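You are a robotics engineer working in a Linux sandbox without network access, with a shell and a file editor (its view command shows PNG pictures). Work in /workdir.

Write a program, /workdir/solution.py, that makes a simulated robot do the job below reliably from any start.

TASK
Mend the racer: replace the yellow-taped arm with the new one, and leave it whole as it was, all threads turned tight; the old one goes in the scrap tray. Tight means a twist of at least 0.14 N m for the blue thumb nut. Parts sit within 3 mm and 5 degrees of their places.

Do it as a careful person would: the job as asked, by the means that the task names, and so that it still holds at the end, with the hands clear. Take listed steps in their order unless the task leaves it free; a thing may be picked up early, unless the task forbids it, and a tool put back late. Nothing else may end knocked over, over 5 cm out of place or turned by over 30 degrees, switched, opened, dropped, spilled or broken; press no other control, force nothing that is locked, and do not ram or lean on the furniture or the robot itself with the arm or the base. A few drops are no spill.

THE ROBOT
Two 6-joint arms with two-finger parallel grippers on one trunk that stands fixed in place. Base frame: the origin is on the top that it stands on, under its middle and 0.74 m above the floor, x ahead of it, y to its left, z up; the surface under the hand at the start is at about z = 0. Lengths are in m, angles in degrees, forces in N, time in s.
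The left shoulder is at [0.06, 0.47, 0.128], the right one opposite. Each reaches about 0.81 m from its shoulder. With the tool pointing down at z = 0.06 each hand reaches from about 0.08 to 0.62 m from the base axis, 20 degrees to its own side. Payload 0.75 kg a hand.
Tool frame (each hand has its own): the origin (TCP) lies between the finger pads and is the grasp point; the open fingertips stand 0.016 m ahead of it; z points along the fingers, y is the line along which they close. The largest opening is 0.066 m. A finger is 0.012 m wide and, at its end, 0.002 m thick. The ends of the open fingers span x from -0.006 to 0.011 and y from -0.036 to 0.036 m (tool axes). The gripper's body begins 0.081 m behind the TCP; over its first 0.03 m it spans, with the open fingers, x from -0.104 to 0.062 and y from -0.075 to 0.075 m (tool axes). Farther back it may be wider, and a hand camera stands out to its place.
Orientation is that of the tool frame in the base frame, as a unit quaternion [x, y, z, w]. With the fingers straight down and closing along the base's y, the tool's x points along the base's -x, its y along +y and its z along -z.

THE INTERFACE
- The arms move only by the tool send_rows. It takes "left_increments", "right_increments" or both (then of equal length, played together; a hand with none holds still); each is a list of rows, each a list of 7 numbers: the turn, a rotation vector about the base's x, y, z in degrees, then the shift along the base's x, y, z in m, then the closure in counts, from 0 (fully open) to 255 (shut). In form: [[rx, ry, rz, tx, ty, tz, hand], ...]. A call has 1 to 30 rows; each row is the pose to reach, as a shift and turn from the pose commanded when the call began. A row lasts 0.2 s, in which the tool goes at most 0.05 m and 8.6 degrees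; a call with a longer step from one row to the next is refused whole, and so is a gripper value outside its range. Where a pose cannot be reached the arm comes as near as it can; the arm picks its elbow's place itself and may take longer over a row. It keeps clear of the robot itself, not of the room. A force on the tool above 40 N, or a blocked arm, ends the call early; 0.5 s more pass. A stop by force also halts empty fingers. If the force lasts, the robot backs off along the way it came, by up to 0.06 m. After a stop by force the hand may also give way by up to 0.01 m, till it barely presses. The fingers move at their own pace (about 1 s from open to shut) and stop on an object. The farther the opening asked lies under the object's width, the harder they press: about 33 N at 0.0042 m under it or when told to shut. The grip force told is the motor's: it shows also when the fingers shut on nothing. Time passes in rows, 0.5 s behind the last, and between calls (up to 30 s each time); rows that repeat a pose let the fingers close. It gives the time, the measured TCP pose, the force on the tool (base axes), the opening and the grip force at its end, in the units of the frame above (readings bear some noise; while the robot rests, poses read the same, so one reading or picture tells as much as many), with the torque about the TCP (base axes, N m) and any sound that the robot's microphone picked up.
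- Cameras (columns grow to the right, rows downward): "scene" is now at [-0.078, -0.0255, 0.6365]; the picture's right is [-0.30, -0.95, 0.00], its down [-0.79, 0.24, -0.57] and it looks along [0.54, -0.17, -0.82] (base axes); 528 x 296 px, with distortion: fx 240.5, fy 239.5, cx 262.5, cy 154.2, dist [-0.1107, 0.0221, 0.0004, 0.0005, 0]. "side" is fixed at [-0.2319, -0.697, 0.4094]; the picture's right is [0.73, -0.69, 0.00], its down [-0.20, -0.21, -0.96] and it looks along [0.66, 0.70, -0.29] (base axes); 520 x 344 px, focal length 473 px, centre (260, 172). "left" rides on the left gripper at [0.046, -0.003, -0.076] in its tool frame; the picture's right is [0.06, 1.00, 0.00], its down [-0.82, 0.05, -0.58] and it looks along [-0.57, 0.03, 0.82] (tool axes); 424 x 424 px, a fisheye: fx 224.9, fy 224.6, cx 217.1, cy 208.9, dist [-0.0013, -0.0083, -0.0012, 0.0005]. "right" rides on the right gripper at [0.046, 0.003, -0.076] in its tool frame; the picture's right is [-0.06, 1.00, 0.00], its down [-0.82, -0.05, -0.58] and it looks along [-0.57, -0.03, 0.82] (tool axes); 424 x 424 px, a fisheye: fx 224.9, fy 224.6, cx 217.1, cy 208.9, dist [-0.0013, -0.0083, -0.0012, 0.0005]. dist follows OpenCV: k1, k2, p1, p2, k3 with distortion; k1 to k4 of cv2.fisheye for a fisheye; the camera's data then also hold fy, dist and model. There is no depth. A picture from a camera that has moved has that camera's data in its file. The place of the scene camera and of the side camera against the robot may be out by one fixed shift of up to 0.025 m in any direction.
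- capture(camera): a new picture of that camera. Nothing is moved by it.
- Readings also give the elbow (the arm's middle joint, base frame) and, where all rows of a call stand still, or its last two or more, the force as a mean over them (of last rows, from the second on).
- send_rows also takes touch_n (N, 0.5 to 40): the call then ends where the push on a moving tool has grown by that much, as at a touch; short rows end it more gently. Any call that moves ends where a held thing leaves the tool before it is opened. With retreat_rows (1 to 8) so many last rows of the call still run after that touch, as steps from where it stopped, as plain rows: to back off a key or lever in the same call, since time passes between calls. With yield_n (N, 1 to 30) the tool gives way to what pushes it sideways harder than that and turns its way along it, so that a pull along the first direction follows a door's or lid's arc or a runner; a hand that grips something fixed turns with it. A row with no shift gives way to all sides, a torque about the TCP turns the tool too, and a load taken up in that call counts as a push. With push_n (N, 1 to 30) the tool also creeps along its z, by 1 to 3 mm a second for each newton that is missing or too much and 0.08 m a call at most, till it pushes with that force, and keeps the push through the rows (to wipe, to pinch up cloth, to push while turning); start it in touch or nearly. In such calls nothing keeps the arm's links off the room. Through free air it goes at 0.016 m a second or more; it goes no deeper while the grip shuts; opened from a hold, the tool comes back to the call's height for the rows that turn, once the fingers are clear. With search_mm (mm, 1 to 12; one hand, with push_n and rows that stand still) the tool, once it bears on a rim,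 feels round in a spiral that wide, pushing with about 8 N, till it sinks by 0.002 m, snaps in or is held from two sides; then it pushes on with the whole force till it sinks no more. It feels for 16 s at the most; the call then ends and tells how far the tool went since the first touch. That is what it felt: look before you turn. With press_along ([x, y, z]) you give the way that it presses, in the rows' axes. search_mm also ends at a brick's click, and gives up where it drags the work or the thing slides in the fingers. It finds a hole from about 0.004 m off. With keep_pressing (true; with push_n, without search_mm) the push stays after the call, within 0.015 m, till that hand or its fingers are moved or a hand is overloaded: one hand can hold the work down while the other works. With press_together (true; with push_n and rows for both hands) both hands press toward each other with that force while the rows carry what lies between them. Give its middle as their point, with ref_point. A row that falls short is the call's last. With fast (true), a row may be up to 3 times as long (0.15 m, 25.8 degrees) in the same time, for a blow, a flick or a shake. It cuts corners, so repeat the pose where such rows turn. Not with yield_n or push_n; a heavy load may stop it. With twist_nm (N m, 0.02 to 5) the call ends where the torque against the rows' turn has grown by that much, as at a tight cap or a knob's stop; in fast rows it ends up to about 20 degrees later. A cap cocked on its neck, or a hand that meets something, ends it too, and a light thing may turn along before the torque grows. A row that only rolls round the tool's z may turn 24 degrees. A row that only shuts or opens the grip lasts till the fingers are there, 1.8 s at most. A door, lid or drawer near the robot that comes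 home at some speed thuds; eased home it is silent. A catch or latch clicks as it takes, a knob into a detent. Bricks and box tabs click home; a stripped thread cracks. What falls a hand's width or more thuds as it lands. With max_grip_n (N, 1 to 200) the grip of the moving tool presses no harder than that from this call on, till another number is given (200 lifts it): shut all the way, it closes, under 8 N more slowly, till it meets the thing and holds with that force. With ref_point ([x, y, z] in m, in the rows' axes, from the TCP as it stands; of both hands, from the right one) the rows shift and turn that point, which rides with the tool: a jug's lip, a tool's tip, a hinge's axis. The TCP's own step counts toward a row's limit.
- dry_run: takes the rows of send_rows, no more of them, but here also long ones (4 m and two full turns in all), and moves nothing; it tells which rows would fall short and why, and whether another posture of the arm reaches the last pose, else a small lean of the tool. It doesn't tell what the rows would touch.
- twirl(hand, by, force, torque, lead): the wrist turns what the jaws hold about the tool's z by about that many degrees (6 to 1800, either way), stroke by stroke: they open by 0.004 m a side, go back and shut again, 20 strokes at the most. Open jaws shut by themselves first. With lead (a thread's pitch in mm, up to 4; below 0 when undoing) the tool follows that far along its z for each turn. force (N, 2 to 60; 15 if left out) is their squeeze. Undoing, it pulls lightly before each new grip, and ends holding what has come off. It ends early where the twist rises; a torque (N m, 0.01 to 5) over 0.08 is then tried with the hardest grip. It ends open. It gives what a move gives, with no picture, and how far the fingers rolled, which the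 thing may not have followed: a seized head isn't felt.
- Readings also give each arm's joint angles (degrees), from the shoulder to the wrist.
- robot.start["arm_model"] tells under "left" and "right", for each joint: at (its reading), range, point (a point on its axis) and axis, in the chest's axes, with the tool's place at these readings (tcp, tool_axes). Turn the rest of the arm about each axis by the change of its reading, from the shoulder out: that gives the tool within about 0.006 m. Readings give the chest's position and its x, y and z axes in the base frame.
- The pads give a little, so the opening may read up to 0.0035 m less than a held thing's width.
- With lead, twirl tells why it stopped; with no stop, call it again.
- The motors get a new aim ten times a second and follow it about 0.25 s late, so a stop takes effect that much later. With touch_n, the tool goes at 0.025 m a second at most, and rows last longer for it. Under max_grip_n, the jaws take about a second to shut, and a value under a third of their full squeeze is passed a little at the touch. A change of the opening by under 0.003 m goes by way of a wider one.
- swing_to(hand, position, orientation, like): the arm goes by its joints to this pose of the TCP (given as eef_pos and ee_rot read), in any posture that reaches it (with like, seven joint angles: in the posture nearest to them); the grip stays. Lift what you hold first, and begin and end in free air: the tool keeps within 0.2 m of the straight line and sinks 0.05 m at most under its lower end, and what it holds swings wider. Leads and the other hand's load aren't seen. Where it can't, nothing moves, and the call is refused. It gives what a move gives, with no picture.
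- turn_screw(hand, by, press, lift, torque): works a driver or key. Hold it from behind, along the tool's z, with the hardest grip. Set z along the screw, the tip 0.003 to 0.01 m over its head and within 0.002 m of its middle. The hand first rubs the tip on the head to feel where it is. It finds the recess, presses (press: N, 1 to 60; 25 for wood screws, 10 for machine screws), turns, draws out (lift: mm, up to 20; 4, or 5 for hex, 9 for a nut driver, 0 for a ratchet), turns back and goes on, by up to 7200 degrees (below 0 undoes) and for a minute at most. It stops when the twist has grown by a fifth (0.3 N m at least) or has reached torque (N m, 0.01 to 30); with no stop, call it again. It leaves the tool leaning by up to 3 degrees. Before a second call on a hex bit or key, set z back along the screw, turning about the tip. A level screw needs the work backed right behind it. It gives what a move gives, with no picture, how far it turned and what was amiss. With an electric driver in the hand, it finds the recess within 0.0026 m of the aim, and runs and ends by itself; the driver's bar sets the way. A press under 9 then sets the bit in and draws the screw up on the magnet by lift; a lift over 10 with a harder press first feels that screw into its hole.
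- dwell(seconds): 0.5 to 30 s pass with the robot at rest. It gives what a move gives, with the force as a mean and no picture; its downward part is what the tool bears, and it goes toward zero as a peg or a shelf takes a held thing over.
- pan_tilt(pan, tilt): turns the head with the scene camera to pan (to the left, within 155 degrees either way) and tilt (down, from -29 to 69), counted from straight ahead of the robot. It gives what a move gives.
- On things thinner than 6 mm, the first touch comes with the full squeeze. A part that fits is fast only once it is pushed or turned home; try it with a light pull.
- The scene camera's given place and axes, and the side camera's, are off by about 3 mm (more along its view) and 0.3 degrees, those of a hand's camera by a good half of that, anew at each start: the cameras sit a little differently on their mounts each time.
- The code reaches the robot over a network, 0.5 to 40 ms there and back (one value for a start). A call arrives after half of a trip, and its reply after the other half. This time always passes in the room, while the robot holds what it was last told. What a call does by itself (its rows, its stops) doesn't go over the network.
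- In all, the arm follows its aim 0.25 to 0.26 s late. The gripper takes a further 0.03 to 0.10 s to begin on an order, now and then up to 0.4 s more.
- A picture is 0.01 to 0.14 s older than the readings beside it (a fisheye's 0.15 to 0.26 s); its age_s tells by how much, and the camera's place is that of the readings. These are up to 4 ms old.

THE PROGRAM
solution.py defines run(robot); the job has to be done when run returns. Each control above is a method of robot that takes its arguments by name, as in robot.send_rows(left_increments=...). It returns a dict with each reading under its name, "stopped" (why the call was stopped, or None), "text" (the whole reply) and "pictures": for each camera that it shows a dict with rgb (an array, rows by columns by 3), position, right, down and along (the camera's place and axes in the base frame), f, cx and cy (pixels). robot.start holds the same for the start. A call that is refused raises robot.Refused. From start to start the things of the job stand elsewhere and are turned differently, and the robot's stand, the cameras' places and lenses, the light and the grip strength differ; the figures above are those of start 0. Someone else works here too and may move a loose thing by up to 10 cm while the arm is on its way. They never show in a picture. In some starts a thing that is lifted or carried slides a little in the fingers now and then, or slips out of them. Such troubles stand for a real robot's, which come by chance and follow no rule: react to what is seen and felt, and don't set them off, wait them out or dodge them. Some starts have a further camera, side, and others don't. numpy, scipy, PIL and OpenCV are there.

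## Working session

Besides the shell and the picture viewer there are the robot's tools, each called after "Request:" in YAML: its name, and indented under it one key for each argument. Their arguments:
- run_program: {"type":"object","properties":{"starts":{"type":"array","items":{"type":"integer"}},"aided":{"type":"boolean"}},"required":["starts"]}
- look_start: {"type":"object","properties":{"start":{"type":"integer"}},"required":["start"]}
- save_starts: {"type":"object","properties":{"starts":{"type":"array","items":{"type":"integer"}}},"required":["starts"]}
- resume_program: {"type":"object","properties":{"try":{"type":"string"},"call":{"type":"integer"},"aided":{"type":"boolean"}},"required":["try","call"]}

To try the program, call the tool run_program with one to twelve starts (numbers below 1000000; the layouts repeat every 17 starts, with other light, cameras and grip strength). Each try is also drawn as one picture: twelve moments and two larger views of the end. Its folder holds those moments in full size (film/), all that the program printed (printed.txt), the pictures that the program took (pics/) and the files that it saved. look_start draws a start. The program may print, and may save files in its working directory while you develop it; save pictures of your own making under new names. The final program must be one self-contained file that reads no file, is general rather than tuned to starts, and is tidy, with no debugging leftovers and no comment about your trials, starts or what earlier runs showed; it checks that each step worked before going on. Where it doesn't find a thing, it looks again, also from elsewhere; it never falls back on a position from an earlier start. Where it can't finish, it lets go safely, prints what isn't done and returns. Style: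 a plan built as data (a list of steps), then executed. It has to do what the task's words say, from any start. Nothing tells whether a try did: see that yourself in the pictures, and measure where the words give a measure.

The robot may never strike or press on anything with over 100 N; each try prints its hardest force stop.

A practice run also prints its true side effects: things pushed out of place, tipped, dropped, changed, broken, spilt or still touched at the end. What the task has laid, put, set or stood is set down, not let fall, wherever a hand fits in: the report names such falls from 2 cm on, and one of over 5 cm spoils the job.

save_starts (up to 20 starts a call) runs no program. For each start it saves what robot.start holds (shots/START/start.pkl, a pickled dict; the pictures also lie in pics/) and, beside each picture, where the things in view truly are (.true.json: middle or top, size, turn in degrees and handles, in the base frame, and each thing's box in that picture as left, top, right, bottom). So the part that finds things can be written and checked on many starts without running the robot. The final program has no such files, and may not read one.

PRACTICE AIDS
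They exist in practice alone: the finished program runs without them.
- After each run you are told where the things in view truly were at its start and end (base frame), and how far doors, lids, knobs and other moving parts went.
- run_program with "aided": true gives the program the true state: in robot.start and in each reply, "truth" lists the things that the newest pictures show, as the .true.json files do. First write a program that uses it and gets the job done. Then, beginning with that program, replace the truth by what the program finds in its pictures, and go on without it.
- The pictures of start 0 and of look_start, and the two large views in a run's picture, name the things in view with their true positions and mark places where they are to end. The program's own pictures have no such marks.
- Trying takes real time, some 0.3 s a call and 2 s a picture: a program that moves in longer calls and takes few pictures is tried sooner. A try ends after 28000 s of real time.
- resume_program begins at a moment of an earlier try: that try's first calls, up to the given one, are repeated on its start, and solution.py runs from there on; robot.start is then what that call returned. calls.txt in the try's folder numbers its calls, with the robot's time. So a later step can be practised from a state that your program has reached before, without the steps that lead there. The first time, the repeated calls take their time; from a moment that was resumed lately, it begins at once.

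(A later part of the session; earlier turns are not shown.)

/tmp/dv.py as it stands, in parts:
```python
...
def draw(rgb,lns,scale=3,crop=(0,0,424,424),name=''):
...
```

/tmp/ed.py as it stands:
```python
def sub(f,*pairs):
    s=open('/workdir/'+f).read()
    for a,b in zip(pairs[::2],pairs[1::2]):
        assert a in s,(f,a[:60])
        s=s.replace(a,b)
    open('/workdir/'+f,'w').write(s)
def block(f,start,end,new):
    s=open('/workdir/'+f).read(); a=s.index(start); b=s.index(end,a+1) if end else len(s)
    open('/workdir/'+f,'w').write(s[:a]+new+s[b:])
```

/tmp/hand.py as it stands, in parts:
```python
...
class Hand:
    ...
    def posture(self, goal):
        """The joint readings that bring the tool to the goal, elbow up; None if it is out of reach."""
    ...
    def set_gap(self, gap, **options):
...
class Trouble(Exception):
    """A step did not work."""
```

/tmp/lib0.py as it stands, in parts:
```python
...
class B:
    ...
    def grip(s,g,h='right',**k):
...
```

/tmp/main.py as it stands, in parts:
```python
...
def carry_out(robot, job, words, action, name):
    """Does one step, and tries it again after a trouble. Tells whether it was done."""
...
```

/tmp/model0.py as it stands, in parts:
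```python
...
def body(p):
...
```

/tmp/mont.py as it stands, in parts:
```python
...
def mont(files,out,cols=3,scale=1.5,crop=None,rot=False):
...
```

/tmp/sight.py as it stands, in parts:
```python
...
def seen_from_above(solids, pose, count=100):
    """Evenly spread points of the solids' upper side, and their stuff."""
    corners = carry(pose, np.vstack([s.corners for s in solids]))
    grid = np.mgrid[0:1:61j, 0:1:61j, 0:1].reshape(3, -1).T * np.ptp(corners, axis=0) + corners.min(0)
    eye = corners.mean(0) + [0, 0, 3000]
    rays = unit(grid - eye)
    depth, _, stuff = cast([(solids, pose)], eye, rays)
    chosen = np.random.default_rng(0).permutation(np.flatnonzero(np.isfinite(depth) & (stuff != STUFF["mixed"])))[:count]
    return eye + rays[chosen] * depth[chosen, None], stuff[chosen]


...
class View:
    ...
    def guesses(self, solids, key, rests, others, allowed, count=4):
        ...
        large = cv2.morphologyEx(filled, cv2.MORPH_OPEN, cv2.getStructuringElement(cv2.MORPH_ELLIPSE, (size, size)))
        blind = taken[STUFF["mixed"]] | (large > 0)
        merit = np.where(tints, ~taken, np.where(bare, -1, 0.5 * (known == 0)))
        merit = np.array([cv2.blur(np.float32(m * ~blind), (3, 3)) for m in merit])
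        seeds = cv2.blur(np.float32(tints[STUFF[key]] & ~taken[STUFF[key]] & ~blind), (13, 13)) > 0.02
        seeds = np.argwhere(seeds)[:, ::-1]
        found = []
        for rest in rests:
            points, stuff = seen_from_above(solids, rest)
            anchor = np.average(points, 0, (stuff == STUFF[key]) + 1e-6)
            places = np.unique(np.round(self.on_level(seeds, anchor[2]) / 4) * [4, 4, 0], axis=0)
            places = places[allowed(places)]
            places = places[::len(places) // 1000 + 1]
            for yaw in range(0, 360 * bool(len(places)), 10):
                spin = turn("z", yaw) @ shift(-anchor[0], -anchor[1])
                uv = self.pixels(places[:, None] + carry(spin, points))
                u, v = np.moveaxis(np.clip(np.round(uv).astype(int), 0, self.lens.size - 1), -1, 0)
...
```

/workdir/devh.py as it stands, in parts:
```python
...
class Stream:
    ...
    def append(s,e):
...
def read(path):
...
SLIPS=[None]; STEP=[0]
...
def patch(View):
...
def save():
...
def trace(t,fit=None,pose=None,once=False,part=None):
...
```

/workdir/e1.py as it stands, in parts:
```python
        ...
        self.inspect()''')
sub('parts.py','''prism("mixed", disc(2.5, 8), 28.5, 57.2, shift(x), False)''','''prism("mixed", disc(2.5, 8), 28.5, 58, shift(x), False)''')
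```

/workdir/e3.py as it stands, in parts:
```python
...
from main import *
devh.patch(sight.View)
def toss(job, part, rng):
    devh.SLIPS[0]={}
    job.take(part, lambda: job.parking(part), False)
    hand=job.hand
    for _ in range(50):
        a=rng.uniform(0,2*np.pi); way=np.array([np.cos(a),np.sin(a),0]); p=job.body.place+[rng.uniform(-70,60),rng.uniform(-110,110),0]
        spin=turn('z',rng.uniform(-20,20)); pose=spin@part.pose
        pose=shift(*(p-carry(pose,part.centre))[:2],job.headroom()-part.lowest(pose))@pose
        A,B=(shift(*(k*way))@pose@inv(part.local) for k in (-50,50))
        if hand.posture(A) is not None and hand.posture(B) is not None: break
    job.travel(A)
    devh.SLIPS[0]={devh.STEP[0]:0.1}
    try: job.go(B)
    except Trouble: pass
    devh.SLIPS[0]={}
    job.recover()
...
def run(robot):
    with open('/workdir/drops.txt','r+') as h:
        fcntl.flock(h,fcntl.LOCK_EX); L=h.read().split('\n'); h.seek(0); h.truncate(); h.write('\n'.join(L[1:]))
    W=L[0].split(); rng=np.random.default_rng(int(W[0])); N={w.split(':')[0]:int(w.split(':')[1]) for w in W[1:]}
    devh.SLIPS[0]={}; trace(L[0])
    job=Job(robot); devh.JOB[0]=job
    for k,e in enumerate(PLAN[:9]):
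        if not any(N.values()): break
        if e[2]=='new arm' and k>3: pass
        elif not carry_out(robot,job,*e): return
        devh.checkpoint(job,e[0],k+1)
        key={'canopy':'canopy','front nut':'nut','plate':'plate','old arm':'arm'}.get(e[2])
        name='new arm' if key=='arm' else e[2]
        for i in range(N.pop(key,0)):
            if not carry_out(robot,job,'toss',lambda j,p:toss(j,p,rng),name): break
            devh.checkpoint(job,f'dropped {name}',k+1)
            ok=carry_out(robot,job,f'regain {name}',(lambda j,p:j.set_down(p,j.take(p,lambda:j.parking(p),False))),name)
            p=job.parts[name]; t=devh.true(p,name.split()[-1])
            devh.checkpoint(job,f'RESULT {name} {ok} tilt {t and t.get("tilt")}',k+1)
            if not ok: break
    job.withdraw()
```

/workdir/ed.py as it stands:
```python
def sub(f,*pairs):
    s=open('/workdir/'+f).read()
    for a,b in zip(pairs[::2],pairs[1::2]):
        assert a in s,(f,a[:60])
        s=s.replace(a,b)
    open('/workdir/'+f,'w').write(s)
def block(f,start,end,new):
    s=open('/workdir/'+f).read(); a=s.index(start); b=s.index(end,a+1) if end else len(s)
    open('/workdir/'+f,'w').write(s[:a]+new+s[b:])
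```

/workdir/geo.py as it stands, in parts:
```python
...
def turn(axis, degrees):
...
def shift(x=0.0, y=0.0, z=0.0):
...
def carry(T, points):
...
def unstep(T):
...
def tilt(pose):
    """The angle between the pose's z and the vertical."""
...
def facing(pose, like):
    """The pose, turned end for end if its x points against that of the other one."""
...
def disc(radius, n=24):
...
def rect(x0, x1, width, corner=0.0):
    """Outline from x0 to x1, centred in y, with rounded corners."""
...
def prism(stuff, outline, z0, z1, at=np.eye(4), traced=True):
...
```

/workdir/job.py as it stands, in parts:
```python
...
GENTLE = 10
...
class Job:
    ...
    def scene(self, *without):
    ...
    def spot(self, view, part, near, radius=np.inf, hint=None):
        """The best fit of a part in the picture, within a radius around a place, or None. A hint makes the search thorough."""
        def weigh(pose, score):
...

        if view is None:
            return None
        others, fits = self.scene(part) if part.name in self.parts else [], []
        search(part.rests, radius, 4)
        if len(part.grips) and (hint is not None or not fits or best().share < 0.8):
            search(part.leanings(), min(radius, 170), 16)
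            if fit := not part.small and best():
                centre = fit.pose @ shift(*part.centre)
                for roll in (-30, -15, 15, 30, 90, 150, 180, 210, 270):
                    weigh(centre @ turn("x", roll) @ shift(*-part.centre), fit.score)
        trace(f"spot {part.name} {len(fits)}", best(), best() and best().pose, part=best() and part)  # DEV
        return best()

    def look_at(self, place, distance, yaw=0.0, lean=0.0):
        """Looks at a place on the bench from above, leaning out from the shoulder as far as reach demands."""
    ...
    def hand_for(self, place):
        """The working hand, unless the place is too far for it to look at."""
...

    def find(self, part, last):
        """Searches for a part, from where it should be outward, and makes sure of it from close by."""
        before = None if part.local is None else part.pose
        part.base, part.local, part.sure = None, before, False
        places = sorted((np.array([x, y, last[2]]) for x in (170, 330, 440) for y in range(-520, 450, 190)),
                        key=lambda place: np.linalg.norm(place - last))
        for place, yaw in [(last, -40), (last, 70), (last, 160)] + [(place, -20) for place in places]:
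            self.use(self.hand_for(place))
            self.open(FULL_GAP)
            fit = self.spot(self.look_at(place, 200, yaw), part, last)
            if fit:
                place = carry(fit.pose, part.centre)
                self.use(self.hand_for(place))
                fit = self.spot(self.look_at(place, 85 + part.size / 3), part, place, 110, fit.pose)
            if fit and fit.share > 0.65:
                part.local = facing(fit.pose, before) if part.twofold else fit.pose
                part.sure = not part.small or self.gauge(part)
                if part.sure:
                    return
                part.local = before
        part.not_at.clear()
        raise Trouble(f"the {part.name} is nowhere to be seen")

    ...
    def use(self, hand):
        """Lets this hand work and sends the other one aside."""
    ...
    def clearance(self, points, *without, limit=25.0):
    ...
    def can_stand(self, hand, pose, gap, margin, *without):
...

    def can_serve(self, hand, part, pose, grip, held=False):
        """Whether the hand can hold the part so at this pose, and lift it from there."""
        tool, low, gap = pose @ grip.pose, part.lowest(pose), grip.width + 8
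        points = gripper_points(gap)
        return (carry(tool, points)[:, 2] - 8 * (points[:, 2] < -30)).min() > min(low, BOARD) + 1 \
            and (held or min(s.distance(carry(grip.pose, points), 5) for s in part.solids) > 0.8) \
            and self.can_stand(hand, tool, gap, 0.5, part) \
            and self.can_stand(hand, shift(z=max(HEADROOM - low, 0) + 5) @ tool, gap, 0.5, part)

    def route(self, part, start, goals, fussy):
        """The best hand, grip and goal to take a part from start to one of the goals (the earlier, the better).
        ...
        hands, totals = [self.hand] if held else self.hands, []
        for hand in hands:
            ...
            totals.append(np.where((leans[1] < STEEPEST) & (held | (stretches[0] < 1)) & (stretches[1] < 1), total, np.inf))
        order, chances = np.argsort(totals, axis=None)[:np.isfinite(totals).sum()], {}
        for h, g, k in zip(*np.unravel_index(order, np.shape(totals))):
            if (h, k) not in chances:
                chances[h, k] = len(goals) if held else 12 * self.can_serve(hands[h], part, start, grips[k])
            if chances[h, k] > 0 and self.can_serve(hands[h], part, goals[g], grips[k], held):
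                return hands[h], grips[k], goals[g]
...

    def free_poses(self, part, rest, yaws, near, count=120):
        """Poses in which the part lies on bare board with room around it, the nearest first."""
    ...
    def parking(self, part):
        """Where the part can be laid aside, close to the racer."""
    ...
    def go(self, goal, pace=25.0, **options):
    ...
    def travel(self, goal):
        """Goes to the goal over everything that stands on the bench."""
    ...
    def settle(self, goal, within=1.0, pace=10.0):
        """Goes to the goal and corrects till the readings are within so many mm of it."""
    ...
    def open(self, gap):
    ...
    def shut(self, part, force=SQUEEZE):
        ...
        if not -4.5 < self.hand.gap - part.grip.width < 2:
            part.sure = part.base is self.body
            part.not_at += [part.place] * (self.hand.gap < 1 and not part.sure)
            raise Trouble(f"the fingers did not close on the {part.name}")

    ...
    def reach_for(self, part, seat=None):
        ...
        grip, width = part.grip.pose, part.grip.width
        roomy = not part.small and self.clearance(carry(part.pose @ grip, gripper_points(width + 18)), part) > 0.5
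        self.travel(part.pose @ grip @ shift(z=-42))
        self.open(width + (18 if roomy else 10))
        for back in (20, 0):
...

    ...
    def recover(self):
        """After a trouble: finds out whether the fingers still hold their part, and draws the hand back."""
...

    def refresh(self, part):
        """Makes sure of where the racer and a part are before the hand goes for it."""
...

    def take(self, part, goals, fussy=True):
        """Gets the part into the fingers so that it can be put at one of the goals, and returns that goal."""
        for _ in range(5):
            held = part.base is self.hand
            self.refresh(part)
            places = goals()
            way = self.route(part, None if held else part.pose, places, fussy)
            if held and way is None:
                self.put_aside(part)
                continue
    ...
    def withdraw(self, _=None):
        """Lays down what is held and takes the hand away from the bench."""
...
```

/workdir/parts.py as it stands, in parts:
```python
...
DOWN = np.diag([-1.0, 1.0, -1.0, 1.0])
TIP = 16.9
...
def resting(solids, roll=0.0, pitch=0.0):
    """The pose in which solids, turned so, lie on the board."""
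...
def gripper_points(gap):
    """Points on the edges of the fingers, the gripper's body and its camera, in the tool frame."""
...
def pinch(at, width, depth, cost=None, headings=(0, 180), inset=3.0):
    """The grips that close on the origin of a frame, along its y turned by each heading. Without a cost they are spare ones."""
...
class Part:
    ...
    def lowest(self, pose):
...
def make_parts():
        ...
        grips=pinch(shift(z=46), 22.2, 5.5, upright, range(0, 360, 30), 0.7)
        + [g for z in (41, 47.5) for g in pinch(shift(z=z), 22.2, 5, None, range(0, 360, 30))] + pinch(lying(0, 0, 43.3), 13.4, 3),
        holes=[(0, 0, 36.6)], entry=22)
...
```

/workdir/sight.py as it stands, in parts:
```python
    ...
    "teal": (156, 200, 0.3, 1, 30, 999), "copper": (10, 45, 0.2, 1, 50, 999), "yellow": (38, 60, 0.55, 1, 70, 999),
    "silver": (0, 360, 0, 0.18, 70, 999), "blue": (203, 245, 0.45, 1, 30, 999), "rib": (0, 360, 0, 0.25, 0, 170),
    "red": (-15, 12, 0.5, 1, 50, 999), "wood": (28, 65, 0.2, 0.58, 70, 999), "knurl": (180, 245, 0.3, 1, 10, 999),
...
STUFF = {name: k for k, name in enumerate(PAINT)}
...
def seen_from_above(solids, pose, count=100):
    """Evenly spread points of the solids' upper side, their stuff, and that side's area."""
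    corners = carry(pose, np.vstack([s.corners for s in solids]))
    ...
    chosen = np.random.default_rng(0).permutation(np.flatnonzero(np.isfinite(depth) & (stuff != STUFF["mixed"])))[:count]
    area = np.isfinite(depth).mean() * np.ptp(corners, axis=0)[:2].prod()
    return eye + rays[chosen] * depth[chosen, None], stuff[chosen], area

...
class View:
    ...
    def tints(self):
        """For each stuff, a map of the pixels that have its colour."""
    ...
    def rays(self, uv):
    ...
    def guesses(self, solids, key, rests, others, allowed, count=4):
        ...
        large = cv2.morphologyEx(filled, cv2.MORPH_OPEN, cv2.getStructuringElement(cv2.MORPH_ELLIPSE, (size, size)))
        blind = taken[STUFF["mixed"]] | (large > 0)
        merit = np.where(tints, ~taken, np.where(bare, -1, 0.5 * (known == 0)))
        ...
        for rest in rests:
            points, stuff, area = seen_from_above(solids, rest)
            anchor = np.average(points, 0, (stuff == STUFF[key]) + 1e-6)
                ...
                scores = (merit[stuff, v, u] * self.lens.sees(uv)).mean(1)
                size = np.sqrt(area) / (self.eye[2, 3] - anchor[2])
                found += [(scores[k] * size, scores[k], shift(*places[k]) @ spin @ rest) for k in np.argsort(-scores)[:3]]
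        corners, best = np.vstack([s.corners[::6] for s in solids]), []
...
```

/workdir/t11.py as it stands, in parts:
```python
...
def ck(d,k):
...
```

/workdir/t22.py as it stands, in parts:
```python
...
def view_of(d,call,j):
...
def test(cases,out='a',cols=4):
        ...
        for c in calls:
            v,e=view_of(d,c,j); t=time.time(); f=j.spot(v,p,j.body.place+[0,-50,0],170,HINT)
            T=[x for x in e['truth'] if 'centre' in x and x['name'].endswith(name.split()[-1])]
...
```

```bash
cd /workdir && python3 - <<'E'
from ed import *
sub('parts.py','for z in (41, 47.5) for g in pinch(shift(z=z), 22.2, 5, None, range(0, 360, 30))]','for z, depth in ((41, 5), (49, 3)) for g in pinch(shift(z=z), 22.2, depth, None, range(0, 360, 15))]')
E
cat > t25.py <<'E'
from t21 import *
j=ck('036_start4',-2); p=j.parts['front nut']; B=j.body.pose
j.parts['plate'].solids=j.parts['plate'].solids+[prism('silver',rect(-57.9,57.9,43.8),34.5,36.6)]
j.body.solids=j.body.solids+[prism('dark',rect(-84,84,44.2),25.1,28.5),prism('dark',rect(-33,33,66.1),25.1,28.5)]
rng=np.random.default_rng(0)
for ri,rest in enumerate(p.rests):
  print('rest',ri)
  for x in range(20,110,12):
    row=''
    for y in range(24,100,10):
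        pose=turn('z',rng.uniform(0,360))@rest; pose=B@shift(x,y)@shift(*-carry(pose,p.centre)[:2])@pose
        if j.clearance(carry(pose,p.points),p)<0: row+='    #   '; continue
        G=p.grips[tilt(pose@p.grips.pose@DOWN)<58]; G=G[np.argsort(tilt(pose@G.pose@DOWN))]; out=[]
        for room in (8,4):
            best=-9
            for g in G:
                P=carry(pose@g.pose,gripper_points(g.width+room))
                if P[:,2].min()<10: continue
                c=j.clearance(P,p,limit=3)
                if c>best and any(h.posture(pose@g.pose) is not None for h in j.hands): best=c
                if best>=3: break
            out.append(best)
            if best>=3: out=[3,3]; break
        row+='    .   ' if out[0]>=3 else f'{out[0]:3.0f}/{out[1]:<3.0f} '
    print(x,'\t',row,flush=True)
E
time python3 t25.py
```

```text
rest 0
20 	     #    -1/-1   -0/0       .       .       .       .       .   
32 	     #    -0/-0   -1/-1      .       .       .       .       .   
44 	     #    -0/-1      .     1/-1    1/1       .       .       .   
56 	     #    -1/-1   -1/-1      .     1/1       #       #       .   
68 	  -1/-1   -1/-0   -0/1    -1/-2      #       #       #       .   
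80 	   2/2       .       .       #       #       #       #       .   
92 	     .       .       .       .       .       .       .       .   
104 	     .       .       .       .       .       .       .       .   
rest 1
20 	     #       #    -1/-1    2/2       .       .       .       .   
32 	     #       #       #    -2/-2      .       .       .       .   
44 	     #       #       #       #    -2/-2      .       .       .   
56 	     #    -1/-1      #       #       #       #       #     2/2   
68 	     #    -1/-1   -2/-2      #       #       #       #    -1/0   
80 	     #       .       .       #       #       #       #     2/1   
92 	  -1/-1      .     1/2     3/2    -2/-2      #       .    -1/-0  
104 	     .       .       .       .       .       .       .       .   
rest 2
20 	     #       #       .       .       .       .       .       .   
32 	     #       #       #       .       .       .       .       .   
44 	     #       #       #       #     1/1     1/2       .       .   
56 	     #    -1/-1      #       #       #       #       #       .   
68 	     #    -1/-0   -1/-1      #       #       #       #       #   
80 	     #       .       .     1/2       #       #       #       #   
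92 	     #       .       .     1/2       #       .     1/1       .   
104 	     .       .       .       .       .       .       .       .   
rest 3
20 	     #    -1/-1   -0/1       .       .       .       .       .   
32 	     #    -0/-0   -1/-1      .       .       .       .       .   
44 	     #    -0/-1      .     1/-1    1/2       .       .       .   
56 	     #    -1/-1   -1/-1      .     2/-0      #       #       .   
68 	  -0/-0   -1/-1   -1/-1   -1/-1      #       #       #       .   
80 	   2/3       .       .       #       #       #       #       .   
92 	   2/2       .       .       .       #       #       .       .   
104 	     .       .       .       .       .       .       .       .   
real	1m53.468s
user	1m52.885s
sys	0m0.098s
```

```bash
cd /workdir && python3 - <<'E'
from ed import *
sub('parts.py','for z, depth in ((41, 5), (49, 3)) for g in pinch(shift(z=z), 22.2, depth, None, range(0, 360, 15))]','for z, depth in ((41, 5), (48.5, 3.5)) for g in pinch(shift(z=z), 22.2, depth, None, range(0, 360, 20))]')
sub('job.py','''                centre = fit.pose @ shift(*part.centre)
                for roll in (-30, -15, 15, 30, 90, 150, 180, 210, 270):
                    weigh(centre @ turn("x", roll) @ shift(*-part.centre), fit.score)
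''','''                ridge = part.points[carry(fit.pose, part.points * (0, 1, 1))[:, 2].argmax()]
                for pivot, rolls in ((part.centre, (-30, -15, 15, 30, 90, 180, 270)), (ridge, (-120, -90, -60, -30, 30, 60, 90, 120))):
                    for roll in rolls:
                        weigh(fit.pose @ shift(*pivot) @ turn("x", roll) @ shift(*-pivot), fit.score)
''',
'''            fit = self.spot(self.look_at(place, 200, yaw), part, last)
            if fit:
                place = carry(fit.pose, part.centre)
                self.use(self.hand_for(place))
                fit = self.spot(self.look_at(place, 85 + part.size / 3), part, place, 110, fit.pose)
            if fit and fit.share > 0.65:
                part.local = facing(fit.pose, before) if part.twofold else fit.pose
''','''            fit = self.spot(self.look_at(place, 200, yaw), part, last)
            if fit := fit and self.confirm(part, fit.pose, yaw + 40):
                part.local = facing(fit.pose, before) if part.twofold else fit.pose
''',
'''    def find(self, part, last):''','''    def confirm(self, part, pose, yaw):
        """Looks closely where a part seems to lie, in doubt from more sides. Returns the fit that all looks bear out, or None."""
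        place, views, poses = carry(pose, part.centre), [], []
        self.use(self.hand_for(place))
        for more in (0, 80, -80):
            view = self.look_at(place, 85 + part.size / 3, yaw + more)
            fit = self.spot(view, part, place, 110, pose)
            if not fit:
                continue
            if fit.share > 0.65 and part.small or fit.share > 0.8 and fit.count > 100 and not views:
                return fit
            views.append(view)
            poses.append(fit.pose)
            trials = [[view.fit(part.solids, p, self.scene(part), [2] * 6) for view in views] for p in poses]
            fits = max(trials, key=lambda fits: sum(fit.share**2 * np.sqrt(fit.count) for fit in fits))
            trace(f"confirm {[[(round(f.share, 2), int(f.count)) for f in fits] for fits in trials]}".replace("np.float64", ""))  # DEV
            if sum(fit.share > 0.65 and fit.count > 30 for fit in fits) > 1:
                return max(fits, key=lambda fit: fit.count)
        return None

    def find(self, part, last):''',
'''    def can_serve(self, hand, part, pose, grip, held=False):
        """Whether the hand can hold the part so at this pose, and lift it from there."""
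        tool, low, gap = pose @ grip.pose, part.lowest(pose), grip.width + 8
''','''    def can_serve(self, hand, part, pose, grip, held=False, room=8, margin=0.5):
        """Whether the hand can hold the part so at this pose, open by this room, and lift it from there."""
        tool, low, gap = pose @ grip.pose, part.lowest(pose), grip.width + room
''',
'''            and self.can_stand(hand, tool, gap, 0.5, part) \\''','''            and self.can_stand(hand, tool, gap, margin, part) \\''',
'12 * self.can_serve(hands[h], part, start, grips[k])','12 * self.can_serve(hands[h], part, start, grips[k], **loose)',
'''        order, chances = np.argsort''','''        loose = dict(room=5, margin=2) if part.base is None else {}
        order, chances = np.argsort''',
'''        roomy = not part.small and self.clearance(carry(part.pose @ grip, gripper_points(width + 18)), part) > 0.5
''','''        rooms = [room for room in (18, 10) if room < part.size / 2
                 and self.clearance(carry(part.pose @ grip, gripper_points(width + room)), part) > 2]
''','self.open(width + (18 if roomy else 10))','self.open(width + max(rooms, default=5))',
'''                part.sure = part.base is self.body
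                break
''','''                if part.base is self.body:
                    break
                self.drag(part)
                continue
''',
'''    def refresh(self''','''    def drag(self, part):
        """Sets shut fingertips on a part that no grip gets at, and draws it toward the open."""
        def room(tool, way):
            fingers = [carry(shift(*share * way) @ tool, gripper_points(0)) for share in (0, 1)]
            return (min(self.clearance(points, part, limit=4) for points in fingers)
                    + sum(self.clearance(outline + share * way, part, limit=8) for share in (0.3, 0.6, 1)) / 3)

        part.sure, outline = False, carry(part.pose, part.points)
        tops = seen_from_above(part.solids, part.pose, 12)[0]
        tools = [shift(*top) @ turn("z", yaw) @ DOWN @ shift(-3, 0, 4 - TIP) for top in tops for yaw in (-90, -45, 0, 45, 90)]
        tools = [tool for tool in tools if self.can_stand(self.hand, shift(z=60) @ tool, 0, 2, part)]
        ways = 30 * np.c_[disc(1, 12), np.zeros(12)]
        if not tools:
            raise Trouble(f"no hand gets at the {part.name}")
        tool, way = max(((tool, way) for tool in tools for way in ways), key=lambda option: room(*option))
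        trace(f"drag {unstep(tool @ DOWN).round()} {way.round()} {room(tool, way):.1f}")  # DEV
        self.travel(shift(z=30) @ tool)
        self.hand.set_gap(0, max_grip_n=GENTLE)
        self.settle(shift(z=9) @ tool)
        for goal in (tool, shift(*way) @ tool, shift(*way[:2], 30) @ tool):
            self.go(goal, 6, learn=False)

    def refresh(self''',
'''        for _ in range(5):
            held = part.base is self.hand''','''        for _ in range(7):
            held = part.base is self.hand''')
E
cat > t26.py <<'E'
from t22 import *
test([('036_start3','plate',[340,342,350,376,383,391,393,398])])
E
python3 t26.py
```

```text
036_start3 c340 0.85/50 tilt 129/58 [183.81  26.2   -8.85] 20s
036_start3 c342 0.84/25 tilt 149/58 [193.25 -66.02 -25.13] 14s
036_start3 c350 0.91/27 tilt 149/58 [197.61 -60.48 -27.61] 15s
036_start3 c376 0.62/53 tilt 128/58 [  5.91 -35.52  -6.56] 25s
036_start3 c383 0.80/56 tilt 152/58 [155.44 -78.87  -1.46] 20s
036_start3 c391 0.92/30 tilt 154/58 [-36.03   1.92 -24.66] 24s
036_start3 c393 0.90/55 tilt 150/58 [164.67  45.17  -5.69] 20s
036_start3 c398 0.97/37 tilt 164/58 [194.59   3.99 -39.47] 23s
```

View /workdir/v/a.png

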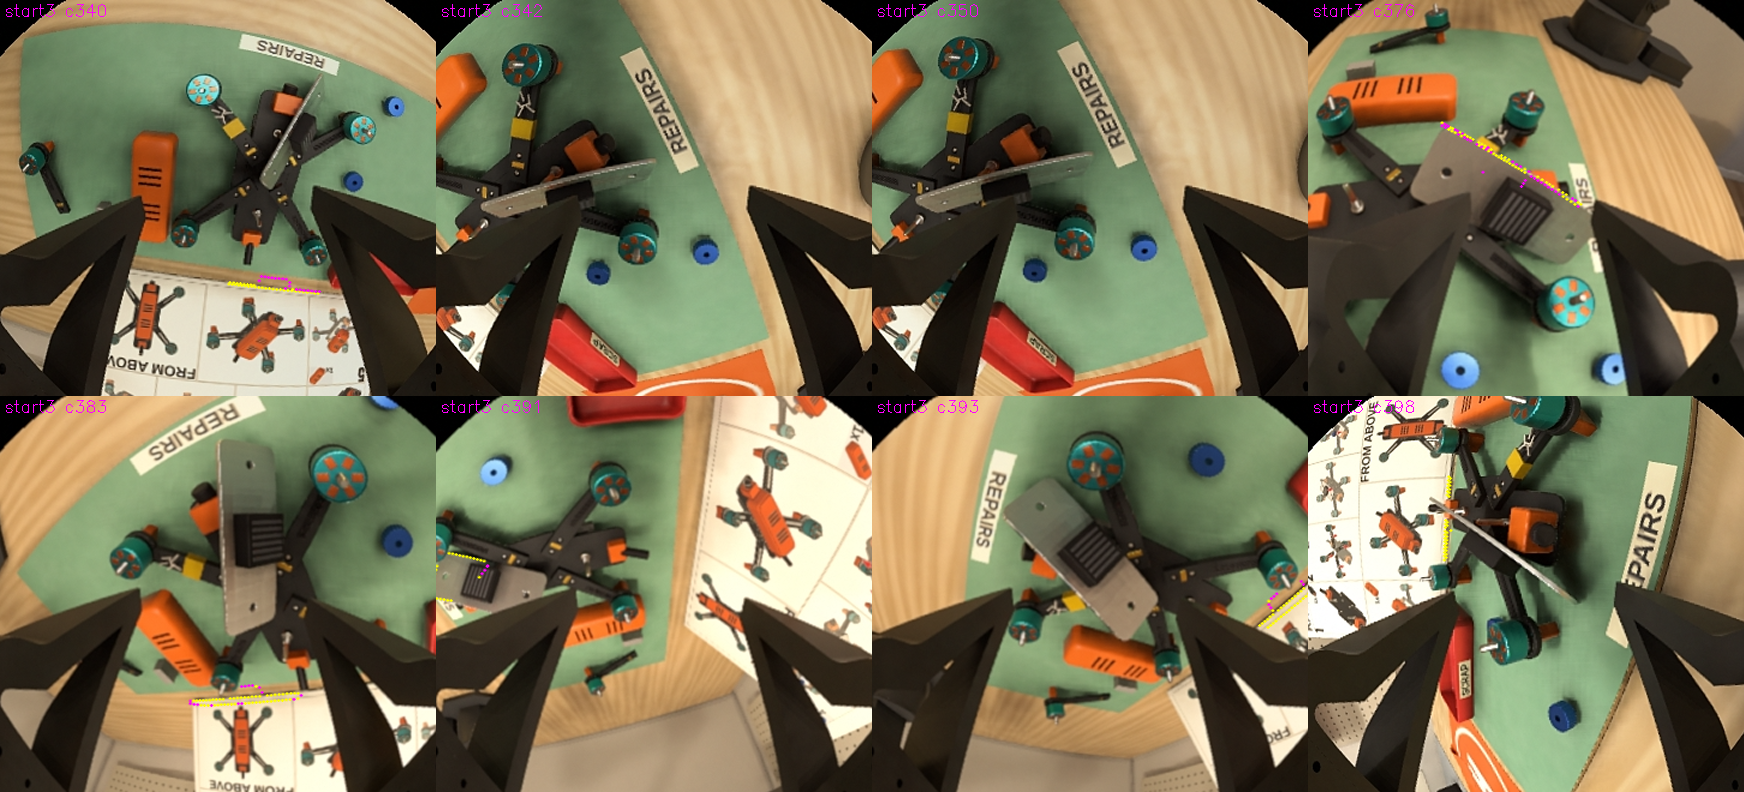

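```bash
cd /workdir && cat > t27.py <<'E'
from t22 import *
d='036_start3'; j=ck(d,-1); p=j.parts['plate']; p.put(p.pose,None); ims=[]; best=None
v,e=view_of(d,393,j); others=j.scene(p)
F=[v.fit(p.solids,shift(278,-107,49)@turn('z',y)@turn('x',r)@turn('y',q)@shift(*-p.centre),others,[8,8,10,10,10,10],stages=WIDE) for y in (-47,133) for r in (58,) for q in (-15,0,15)]
f=max(F,key=lambda f:f.count); print([(round(f.share,2),int(f.count)) for f in F],carry(f.pose,p.centre),tilt(f.pose)); T=f.pose; np.save('/tmp/T.npy',T)
for c in (340,350,383,393):
    v,e=view_of(d,c,j); f=v.fit(p.solids,T,j.scene(p),[4]*6,stages=WIDE); print(c,f.share,f.count)
    ims.append(dv.draw(e['pic']['rgb'],[v.last],1.1,(30,0,394,330),e['tag']))
    t=v.tints(); im=np.zeros((424,424,3),np.uint8)
    for n in ('wood','ground','dark','rib','silver'): im[t[STUFF[n]]]=PAINT[n]
    ims.append(dv.draw(im,[],1.1,(30,0,394,330),''))
mont.mont(ims,'/workdir/v/a.png',4,1)
E
python3 t27.py
```

```text
[(np.float64(0.24), 19), (np.float64(0.19), 14), (np.float64(0.49), 44), (np.float64(0.4), 51), (np.float64(0.67), 111), (np.float64(0.96), 243)] [ 279.66 -103.22   50.31] 57.91432139615947
340 0.8548152081571706 55.56298853021609
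350 0.8869698281163226 101.11456040526078
383 0.9464099012047971 224.2991465855369
393 0.9605242976216732 240.1310744054183
```

View /workdir/v/a.png

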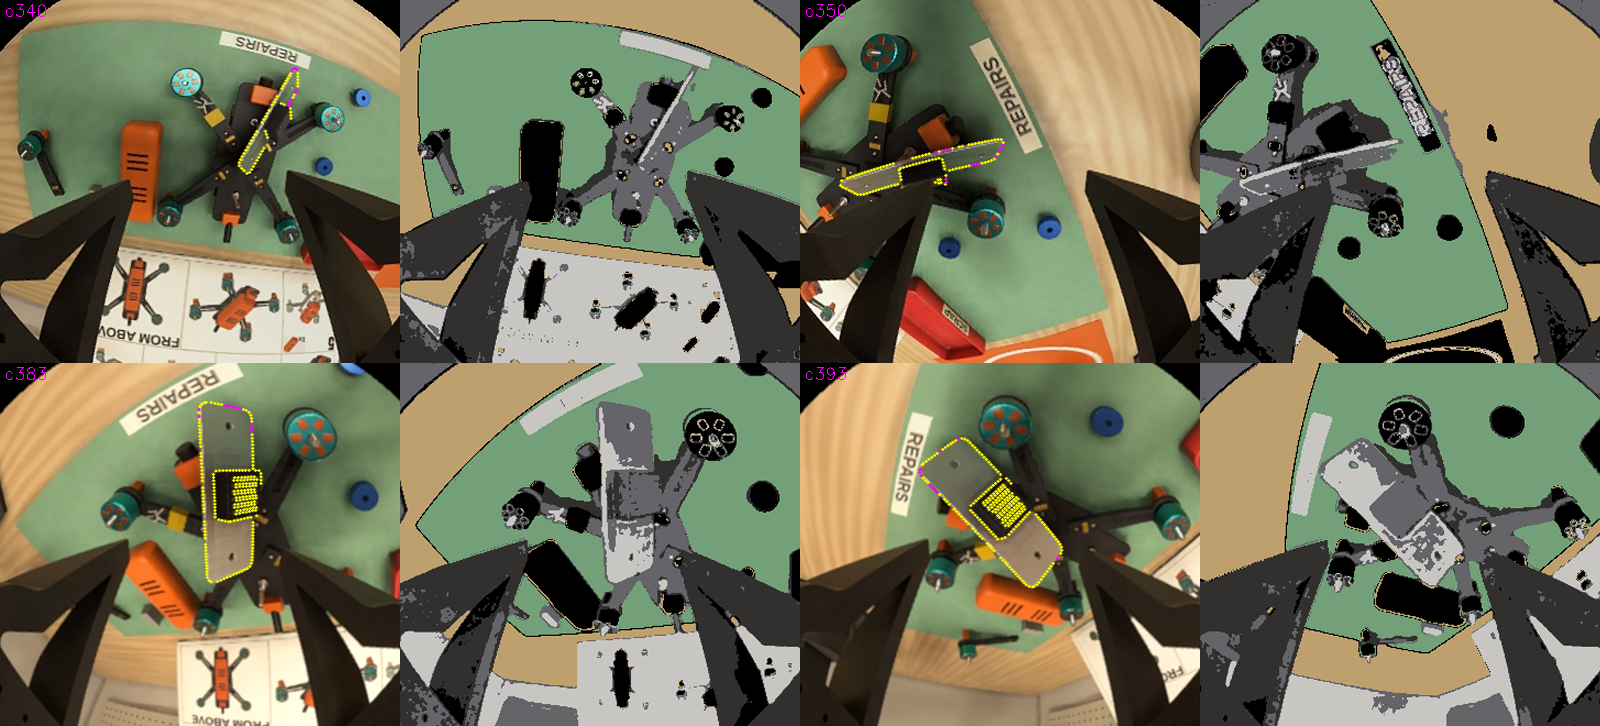

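```bash
cd /workdir && python3 - <<'E'
from ed import *
sub('sight.py','''    area = np.isfinite(depth).mean() * np.ptp(corners, axis=0)[:2].prod()
    return eye + rays[chosen] * depth[chosen, None], stuff[chosen], area''','''    return eye + rays[chosen] * depth[chosen, None], stuff[chosen]''',
'"""Evenly spread points of the solids\' upper side, their stuff, and that side\'s area."""','"""Evenly spread points of the solids\' upper side, and their stuff."""',
'points, stuff, area = seen','points, stuff = seen',
'''                size = np.sqrt(area) / (self.eye[2, 3] - anchor[2])
                found += [(scores[k] * size, scores[k], shift(*places[k]) @ spin @ rest) for k in np.argsort(-scores)[:3]]''',
'''                spread = uv - uv.mean(1, keepdims=True)
                weights = scores * abs(np.linalg.det(spread.transpose(0, 2, 1) @ spread)) ** 0.25
                found += [(weights[k], scores[k], shift(*places[k]) @ spin @ rest) for k in np.argsort(-weights)[:3]]''',
'"silver": (0, 360, 0, 0.18, 70, 999)','"silver": (0, 360, 0, 0.23, 70, 999)',
'blind = taken[STUFF["mixed"]] | (large > 0)','blind = taken[STUFF["mixed"]] | (cv2.dilate(large, np.ones((9, 9))) > 0)')
E
sed -i 's/f=j.spot(v,p,j.body.place+\[0,-50,0\],170,HINT)/f=j.spot(v,p,NEAR_(j),170,HINT)/; s/^_L={}/NEAR_=lambda j:j.body.place+[-20,0,0]\n_L={}/' t22.py; python3 t26.py
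```

```text
036_start3 c340 0.86/54 tilt 129/58 [187.4  -64.91 -12.13] 22s
036_start3 c342 0.84/25 tilt 149/58 [193.25 -66.02 -25.13] 30s
036_start3 c350 0.89/101 tilt 58/58 [1.87 2.79 1.37] 30s
036_start3 c376 0.94/253 tilt 57/58 [1.14 3.25 2.12] 30s
036_start3 c383 0.72/170 tilt 61/58 [-2.94  6.66  3.44] 24s
036_start3 c391 0.93/89 tilt 59/58 [1.01 1.24 1.06] 28s
036_start3 c393 0.96/241 tilt 58/58 [1.67 3.75 1.26] 24s
036_start3 c398 0.97/37 tilt 164/58 [194.59   3.99 -39.47] 21s
```

```bash
cd /workdir && python3 - <<'E'
from ed import *
sub('e3.py','''    job.take(part, lambda: job.parking(part), False)
''','''    if MODE:
        lie=MODE.pop(0); stops=job.free_poses(part,resting(part.solids,*lie),range(0,360,30),job.body.place,60)
        stops=[stops[k] for k in rng.permutation(len(stops))]
        goal=job.take(part,lambda:stops,False)
        job.travel(shift(z=12)@goal@inv(part.local)); job.open(66); job.hand.set_gap(0); part.sure=False; job.recover(); return
    job.take(part, lambda: job.parking(part), False)
''','def toss(','MODE=[]\ndef toss(',
"    devh.SLIPS[0]={}; trace(L[0])","    devh.SLIPS[0]={}; trace(L[0]); FLIP={k[:-1]:N.pop(k) for k in list(N) if k.endswith('!')}",
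"        for i in range(N.pop(key,0)):","        MODE[:]=([(0,105),(55,0),(0,-105),(-55,0)] if key=='canopy' else [(0,105),(0,-105)]*2)[:FLIP.get(key,0)]\n        for i in range(N.pop(key,0)):",
'''        if hand.posture(A) is not None and hand.posture(B) is not None: break''','''        if all(hand.posture(shift(z=z)@T) is not None for T in (A,B) for z in (0,20)): break''',
'''if not carry_out(robot,job,'toss',lambda j,p:toss(j,p,rng),name): break''','''if not carry_out(robot,job,'toss',lambda j,p:toss(j,p,rng),name): job.withdraw(); continue''',
'''            if not ok: break
''','''            if not ok: return
''','devh.patch(sight.View)','devh.patch(sight.View); main.TRIES=3')
sub('job.py','''            way = self.route(part, None if held else part.pose, places, fussy)
''','''            way = self.route(part, None if held else part.pose, places, fussy)
            devh.snapshot(self, part, way)  # DEV
''')
s=open('devh.py').read()+'''def snapshot(job,part,way):
    if way is None and CUR[0] is not None:
        r=CUR[0]
        for h in job.hands: h.robot=None
        s=pickle.dumps(job)
        for h in job.hands: h.robot=r
        pickle.dump((s,r.n+r.n0,part.name),open(f'snap_{r.n+r.n0}.pkl','wb'))
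'''
open('devh.py','w').write(s)
E
cat > drops.txt <<'E'
1 canopy:4 canopy!:4
2 nut:6
3 plate:3 plate!:2
4 arm:5
E
```

```text
(no output)
```

Request:
run_program:
  starts: [5,7,11,6]
  aided: true

```text
start 5: the program ran to its end; ended at 1642 s after 528 calls; force stops 0; side effects: none; picture: runs/037_start5/film.png
truly, at the start (base frame, m): arm middle [0.377, -0.172, 0.038], turned -45.0 degrees; arm middle [0.377, -0.078, 0.038], turned 45.0 degrees; arm middle [0.283, -0.078, 0.038], turned 135.0 degrees; arm middle [0.343, -0.398, 0.027], turned 86.0 degrees; silver clamp plate middle [0.33, -0.125, 0.041], turned -90.0 degrees; orange canopy middle [0.33, -0.125, 0.051], turned -90.0 degrees; yellow-taped arm middle [0.283, -0.172, 0.038], turned -135.0 degrees; scrap top [0.42, 0.08, 0.013], turned -90.0 degrees; racer body middle [0.334, -0.125, 0.034], turned -90.0 degrees; green repair board middle [0.33, -0.125, 0.014], turned -90.0 degrees; scrap tray middle [0.42, 0.08, 0.023], turned -90.0 degrees; racer leaflet middle [0.596, -0.209, 0.133], turned -94.0 degrees; landing pad middle [0.366, 0.37, 0.001], its own corners [[0.209, 0.537, 0.001], [0.205, 0.21, 0.001], [0.535, 0.212, 0.001], [0.425, 0.393, 0.001]], 88% lying open
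truly, at the end (base frame, m): arm middle [0.378, -0.172, 0.038], turned -45.0 degrees; arm middle [0.378, -0.077, 0.038], turned 45.0 degrees; arm middle [0.283, -0.077, 0.038], turned 135.0 degrees; arm middle [0.343, -0.398, 0.027], turned 86.0 degrees; silver clamp plate middle [0.33, -0.124, 0.041], turned -90.0 degrees; blue thumb nut middle [0.286, -0.124, 0.044], turned -90.0 degrees; blue thumb nut middle [0.374, -0.124, 0.044], turned -90.0 degrees; orange canopy middle [0.288, 0.027, 0.023], turned -142.0 degrees; yellow-taped arm middle [0.283, -0.172, 0.038], turned -135.0 degrees; scrap top [0.421, 0.08, 0.013], turned -90.0 degrees; landing pad middle [0.366, 0.37, 0.001], its own corners [[0.209, 0.537, 0.001], [0.205, 0.21, 0.001], [0.535, 0.212, 0.001], [0.425, 0.393, 0.001]], 88% lying open; racer body middle [0.334, -0.124, 0.034], turned -90.0 degrees; green repair board middle [0.33, -0.125, 0.014], turned -90.0 degrees; scrap tray middle [0.421, 0.08, 0.023], turned -90.0 degrees; racer leaflet middle [0.596, -0.209, 0.133], turned -94.0 degrees

start 7: the program ran to its end; ended at 3288 s after 1255 calls; force stops 0; side effects: none; picture: runs/037_start7/film.png
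truly, at the start (base frame, m): arm middle [0.377, -0.072, 0.038], turned -45.0 degrees; arm middle [0.377, 0.023, 0.038], turned 45.0 degrees; arm middle [0.283, 0.022, 0.038], turned 135.0 degrees; arm middle [0.235, -0.264, 0.03], turned 61.0 degrees; silver clamp plate middle [0.33, -0.025, 0.041], turned -90.0 degrees; orange canopy middle [0.33, -0.025, 0.051], turned -90.0 degrees; yellow-taped arm middle [0.283, -0.072, 0.038], turned -135.0 degrees; scrap top [0.42, 0.18, 0.013], turned -90.0 degrees; scrap tray middle [0.42, 0.18, 0.023], turned -90.0 degrees; racer body middle [0.334, -0.025, 0.034], turned -90.0 degrees; green repair board middle [0.33, -0.025, 0.014], turned -90.0 degrees; racer leaflet middle [0.605, 0.029, 0.133], turned -88.0 degrees; landing pad middle [0.366, 0.47, 0.001], its own corners [[0.208, 0.637, 0.001], [0.205, 0.31, 0.001], [0.535, 0.312, 0.001], [0.425, 0.493, 0.001]], 88% lying open
truly, at the end (base frame, m): arm middle [0.377, -0.073, 0.038], turned -46.0 degrees; arm middle [0.379, 0.022, 0.038], turned 43.0 degrees; arm middle [0.283, 0.022, 0.038], turned 135.0 degrees; arm middle [0.236, -0.264, 0.03], turned 61.0 degrees; silver clamp plate middle [0.331, -0.025, 0.041], turned -90.0 degrees; blue thumb nut middle [0.31, 0.069, 0.016], turned 111.0 degrees; blue thumb nut middle [0.375, -0.025, 0.043], turned -90.0 degrees; orange canopy middle [0.336, -0.171, 0.023], turned 180.0 degrees; yellow-taped arm middle [0.283, -0.072, 0.038], turned -135.0 degrees; scrap top [0.42, 0.181, 0.013], turned -90.0 degrees; landing pad middle [0.366, 0.47, 0.001], its own corners [[0.208, 0.637, 0.001], [0.205, 0.31, 0.001], [0.535, 0.312, 0.001], [0.425, 0.493, 0.001]], 88% lying open; scrap tray middle [0.42, 0.181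, 0.023], turned -90.0 degrees

start 11: the program ran to its end; ended at 826 s after 415 calls; force stops 0; side effects: rq arm3 is still touched; picture: runs/037_start11/film.png
truly, at the start (base frame, m): arm middle [0.377, -0.122, 0.038], turned -45.0 degrees; arm middle [0.377, -0.027, 0.038], turned 45.0 degrees; arm middle [0.283, -0.028, 0.038], turned 135.0 degrees; arm middle [0.376, -0.32, 0.03], turned -57.0 degrees; silver clamp plate middle [0.33, -0.075, 0.041], turned -90.0 degrees; orange canopy middle [0.33, -0.075, 0.051], turned -90.0 degrees; yellow-taped arm middle [0.283, -0.122, 0.038], turned -135.0 degrees; scrap top [0.42, 0.13, 0.013], turned -90.0 degrees; scrap tray middle [0.42, 0.13, 0.023], turned -90.0 degrees; racer body middle [0.334, -0.075, 0.034], turned -90.0 degrees; racer leaflet middle [0.609, -0.174, 0.133], turned -89.0 degrees; green repair board middle [0.33, -0.075, 0.014], turned -90.0 degrees; landing pad middle [0.366, 0.42, 0.001], its own corners [[0.208, 0.587, 0.001], [0.205, 0.26, 0.001], [0.535, 0.262, 0.001], [0.425, 0.443, 0.001]], 88% lying open; blue wire reel middle [0.699, -0.435, 0.377], turned 90.0 degrees; white wire reel middle [0.699, -0.525, 0.377], turned 90.0 degrees; grey wire reel middle [0.699, 0.315, 0.377], turned 90.0 degrees
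truly, at the end (base frame, m): arm middle [0.377, -0.122, 0.038], turned -43.0 degrees; arm middle [0.376, -0.029, 0.038], turned 45.0 degrees; arm middle [0.282, -0.029, 0.038], turned 135.0 degrees; arm middle [0.401, -0.324, 0.072], turned 29.0 degrees; silver clamp plate middle [0.259, -0.304, 0.016], turned -89.0 degrees; blue thumb nut middle [0.401, -0.207, 0.016], turned -146.0 degrees; blue thumb nut middle [0.324, 0.014, 0.016], turned -60.0 degrees; orange canopy middle [0.279, -0.231, 0.023], turned -94.0 degrees; yellow-taped arm middle [0.424, 0.116, 0.034], turned -101.0 degrees; scrap top [0.419, 0.13, 0.013], turned -90.0 degrees; racer leaflet middle [0.609, -0.174, 0.133], turned -89.0 degrees; racer body middle [0.333, -0.076, 0.034], turned -90.0 degrees; green repair board middle [0.33, -0.075, 0.014], turned -90.0 degrees; landing pad middle [0.366, 0.42, 0.001], its own corners [[0.208, 0.587, 0.001], [0.205, 0.26, 0.001], [0.535, 0.262, 0.001], [0.425, 0.443, 0.001]], 88% lying open; scrap tray middle [0.419, 0.13, 0.023], turned -90.0 degrees; blue wire reel middle [0.699, -0.435, 0.377], turned 90.0 degrees
Could not regain new arm: the hand has come down on something.

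start 6: the program ran to its end; ended at 1181 s after 466 calls; force stops 0; side effects: none; picture: runs/037_start6/film.png
truly, at the start (base frame, m): arm middle [0.377, -0.172, 0.038], turned -45.0 degrees; arm middle [0.377, -0.077, 0.038], turned 45.0 degrees; arm middle [0.283, -0.078, 0.038], turned 135.0 degrees; arm middle [0.338, -0.339, 0.03], turned 171.0 degrees; silver clamp plate middle [0.33, -0.125, 0.041], turned -90.0 degrees; orange canopy middle [0.33, -0.125, 0.051], turned -90.0 degrees; yellow-taped arm middle [0.283, -0.172, 0.038], turned -135.0 degrees; scrap top [0.42, 0.08, 0.013], turned -90.0 degrees; scrap tray middle [0.42, 0.08, 0.023], turned -90.0 degrees; racer body middle [0.334, -0.125, 0.034], turned -90.0 degrees; green repair board middle [0.33, -0.125, 0.014], turned -90.0 degrees; racer leaflet middle [0.613, -0.08, 0.133], turned -91.0 degrees; landing pad middle [0.366, 0.37, 0.001], its own corners [[0.208, 0.537, 0.001], [0.205, 0.21, 0.001], [0.535, 0.212, 0.001], [0.425, 0.393, 0.001]], 88% lying open; grey wire reel middle [0.699, 0.265, 0.377], turned 90.0 degrees
truly, at the end (base frame, m): arm middle [0.377, -0.173, 0.038], turned -45.0 degrees; arm middle [0.377, -0.078, 0.038], turned 46.0 degrees; arm middle [0.283, -0.078, 0.038], turned 135.0 degrees; arm middle [0.338, -0.339, 0.03], turned 171.0 degrees; silver clamp plate middle [0.255, -0.086, 0.044], turned -92.0 degrees; blue thumb nut middle [0.338, -0.218, 0.016], turned -147.0 degrees; blue thumb nut middle [0.379, -0.257, 0.016], turned -145.0 degrees; orange canopy middle [0.277, 0.022, 0.023], turned -90.0 degrees; yellow-taped arm middle [0.282, -0.172, 0.038], turned -135.0 degrees; scrap top [0.42, 0.08, 0.013], turned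 -90.0 degrees; racer body middle [0.334, -0.125, 0.034], turned -91.0 degrees; green repair board middle [0.33, -0.125, 0.014], turned -90.0 degrees; scrap tray middle [0.42, 0.08, 0.023], turned -90.0 degrees; landing pad middle [0.366, 0.37, 0.001], its own corners [[0.208, 0.537, 0.001], [0.205, 0.21, 0.001], [0.535, 0.212, 0.001], [0.425, 0.393, 0.001]], 88% lying open; racer leaflet middle [0.613, -0.08, 0.133], turned -91.0 degrees
Could not regain plate: the arm fell short.
```

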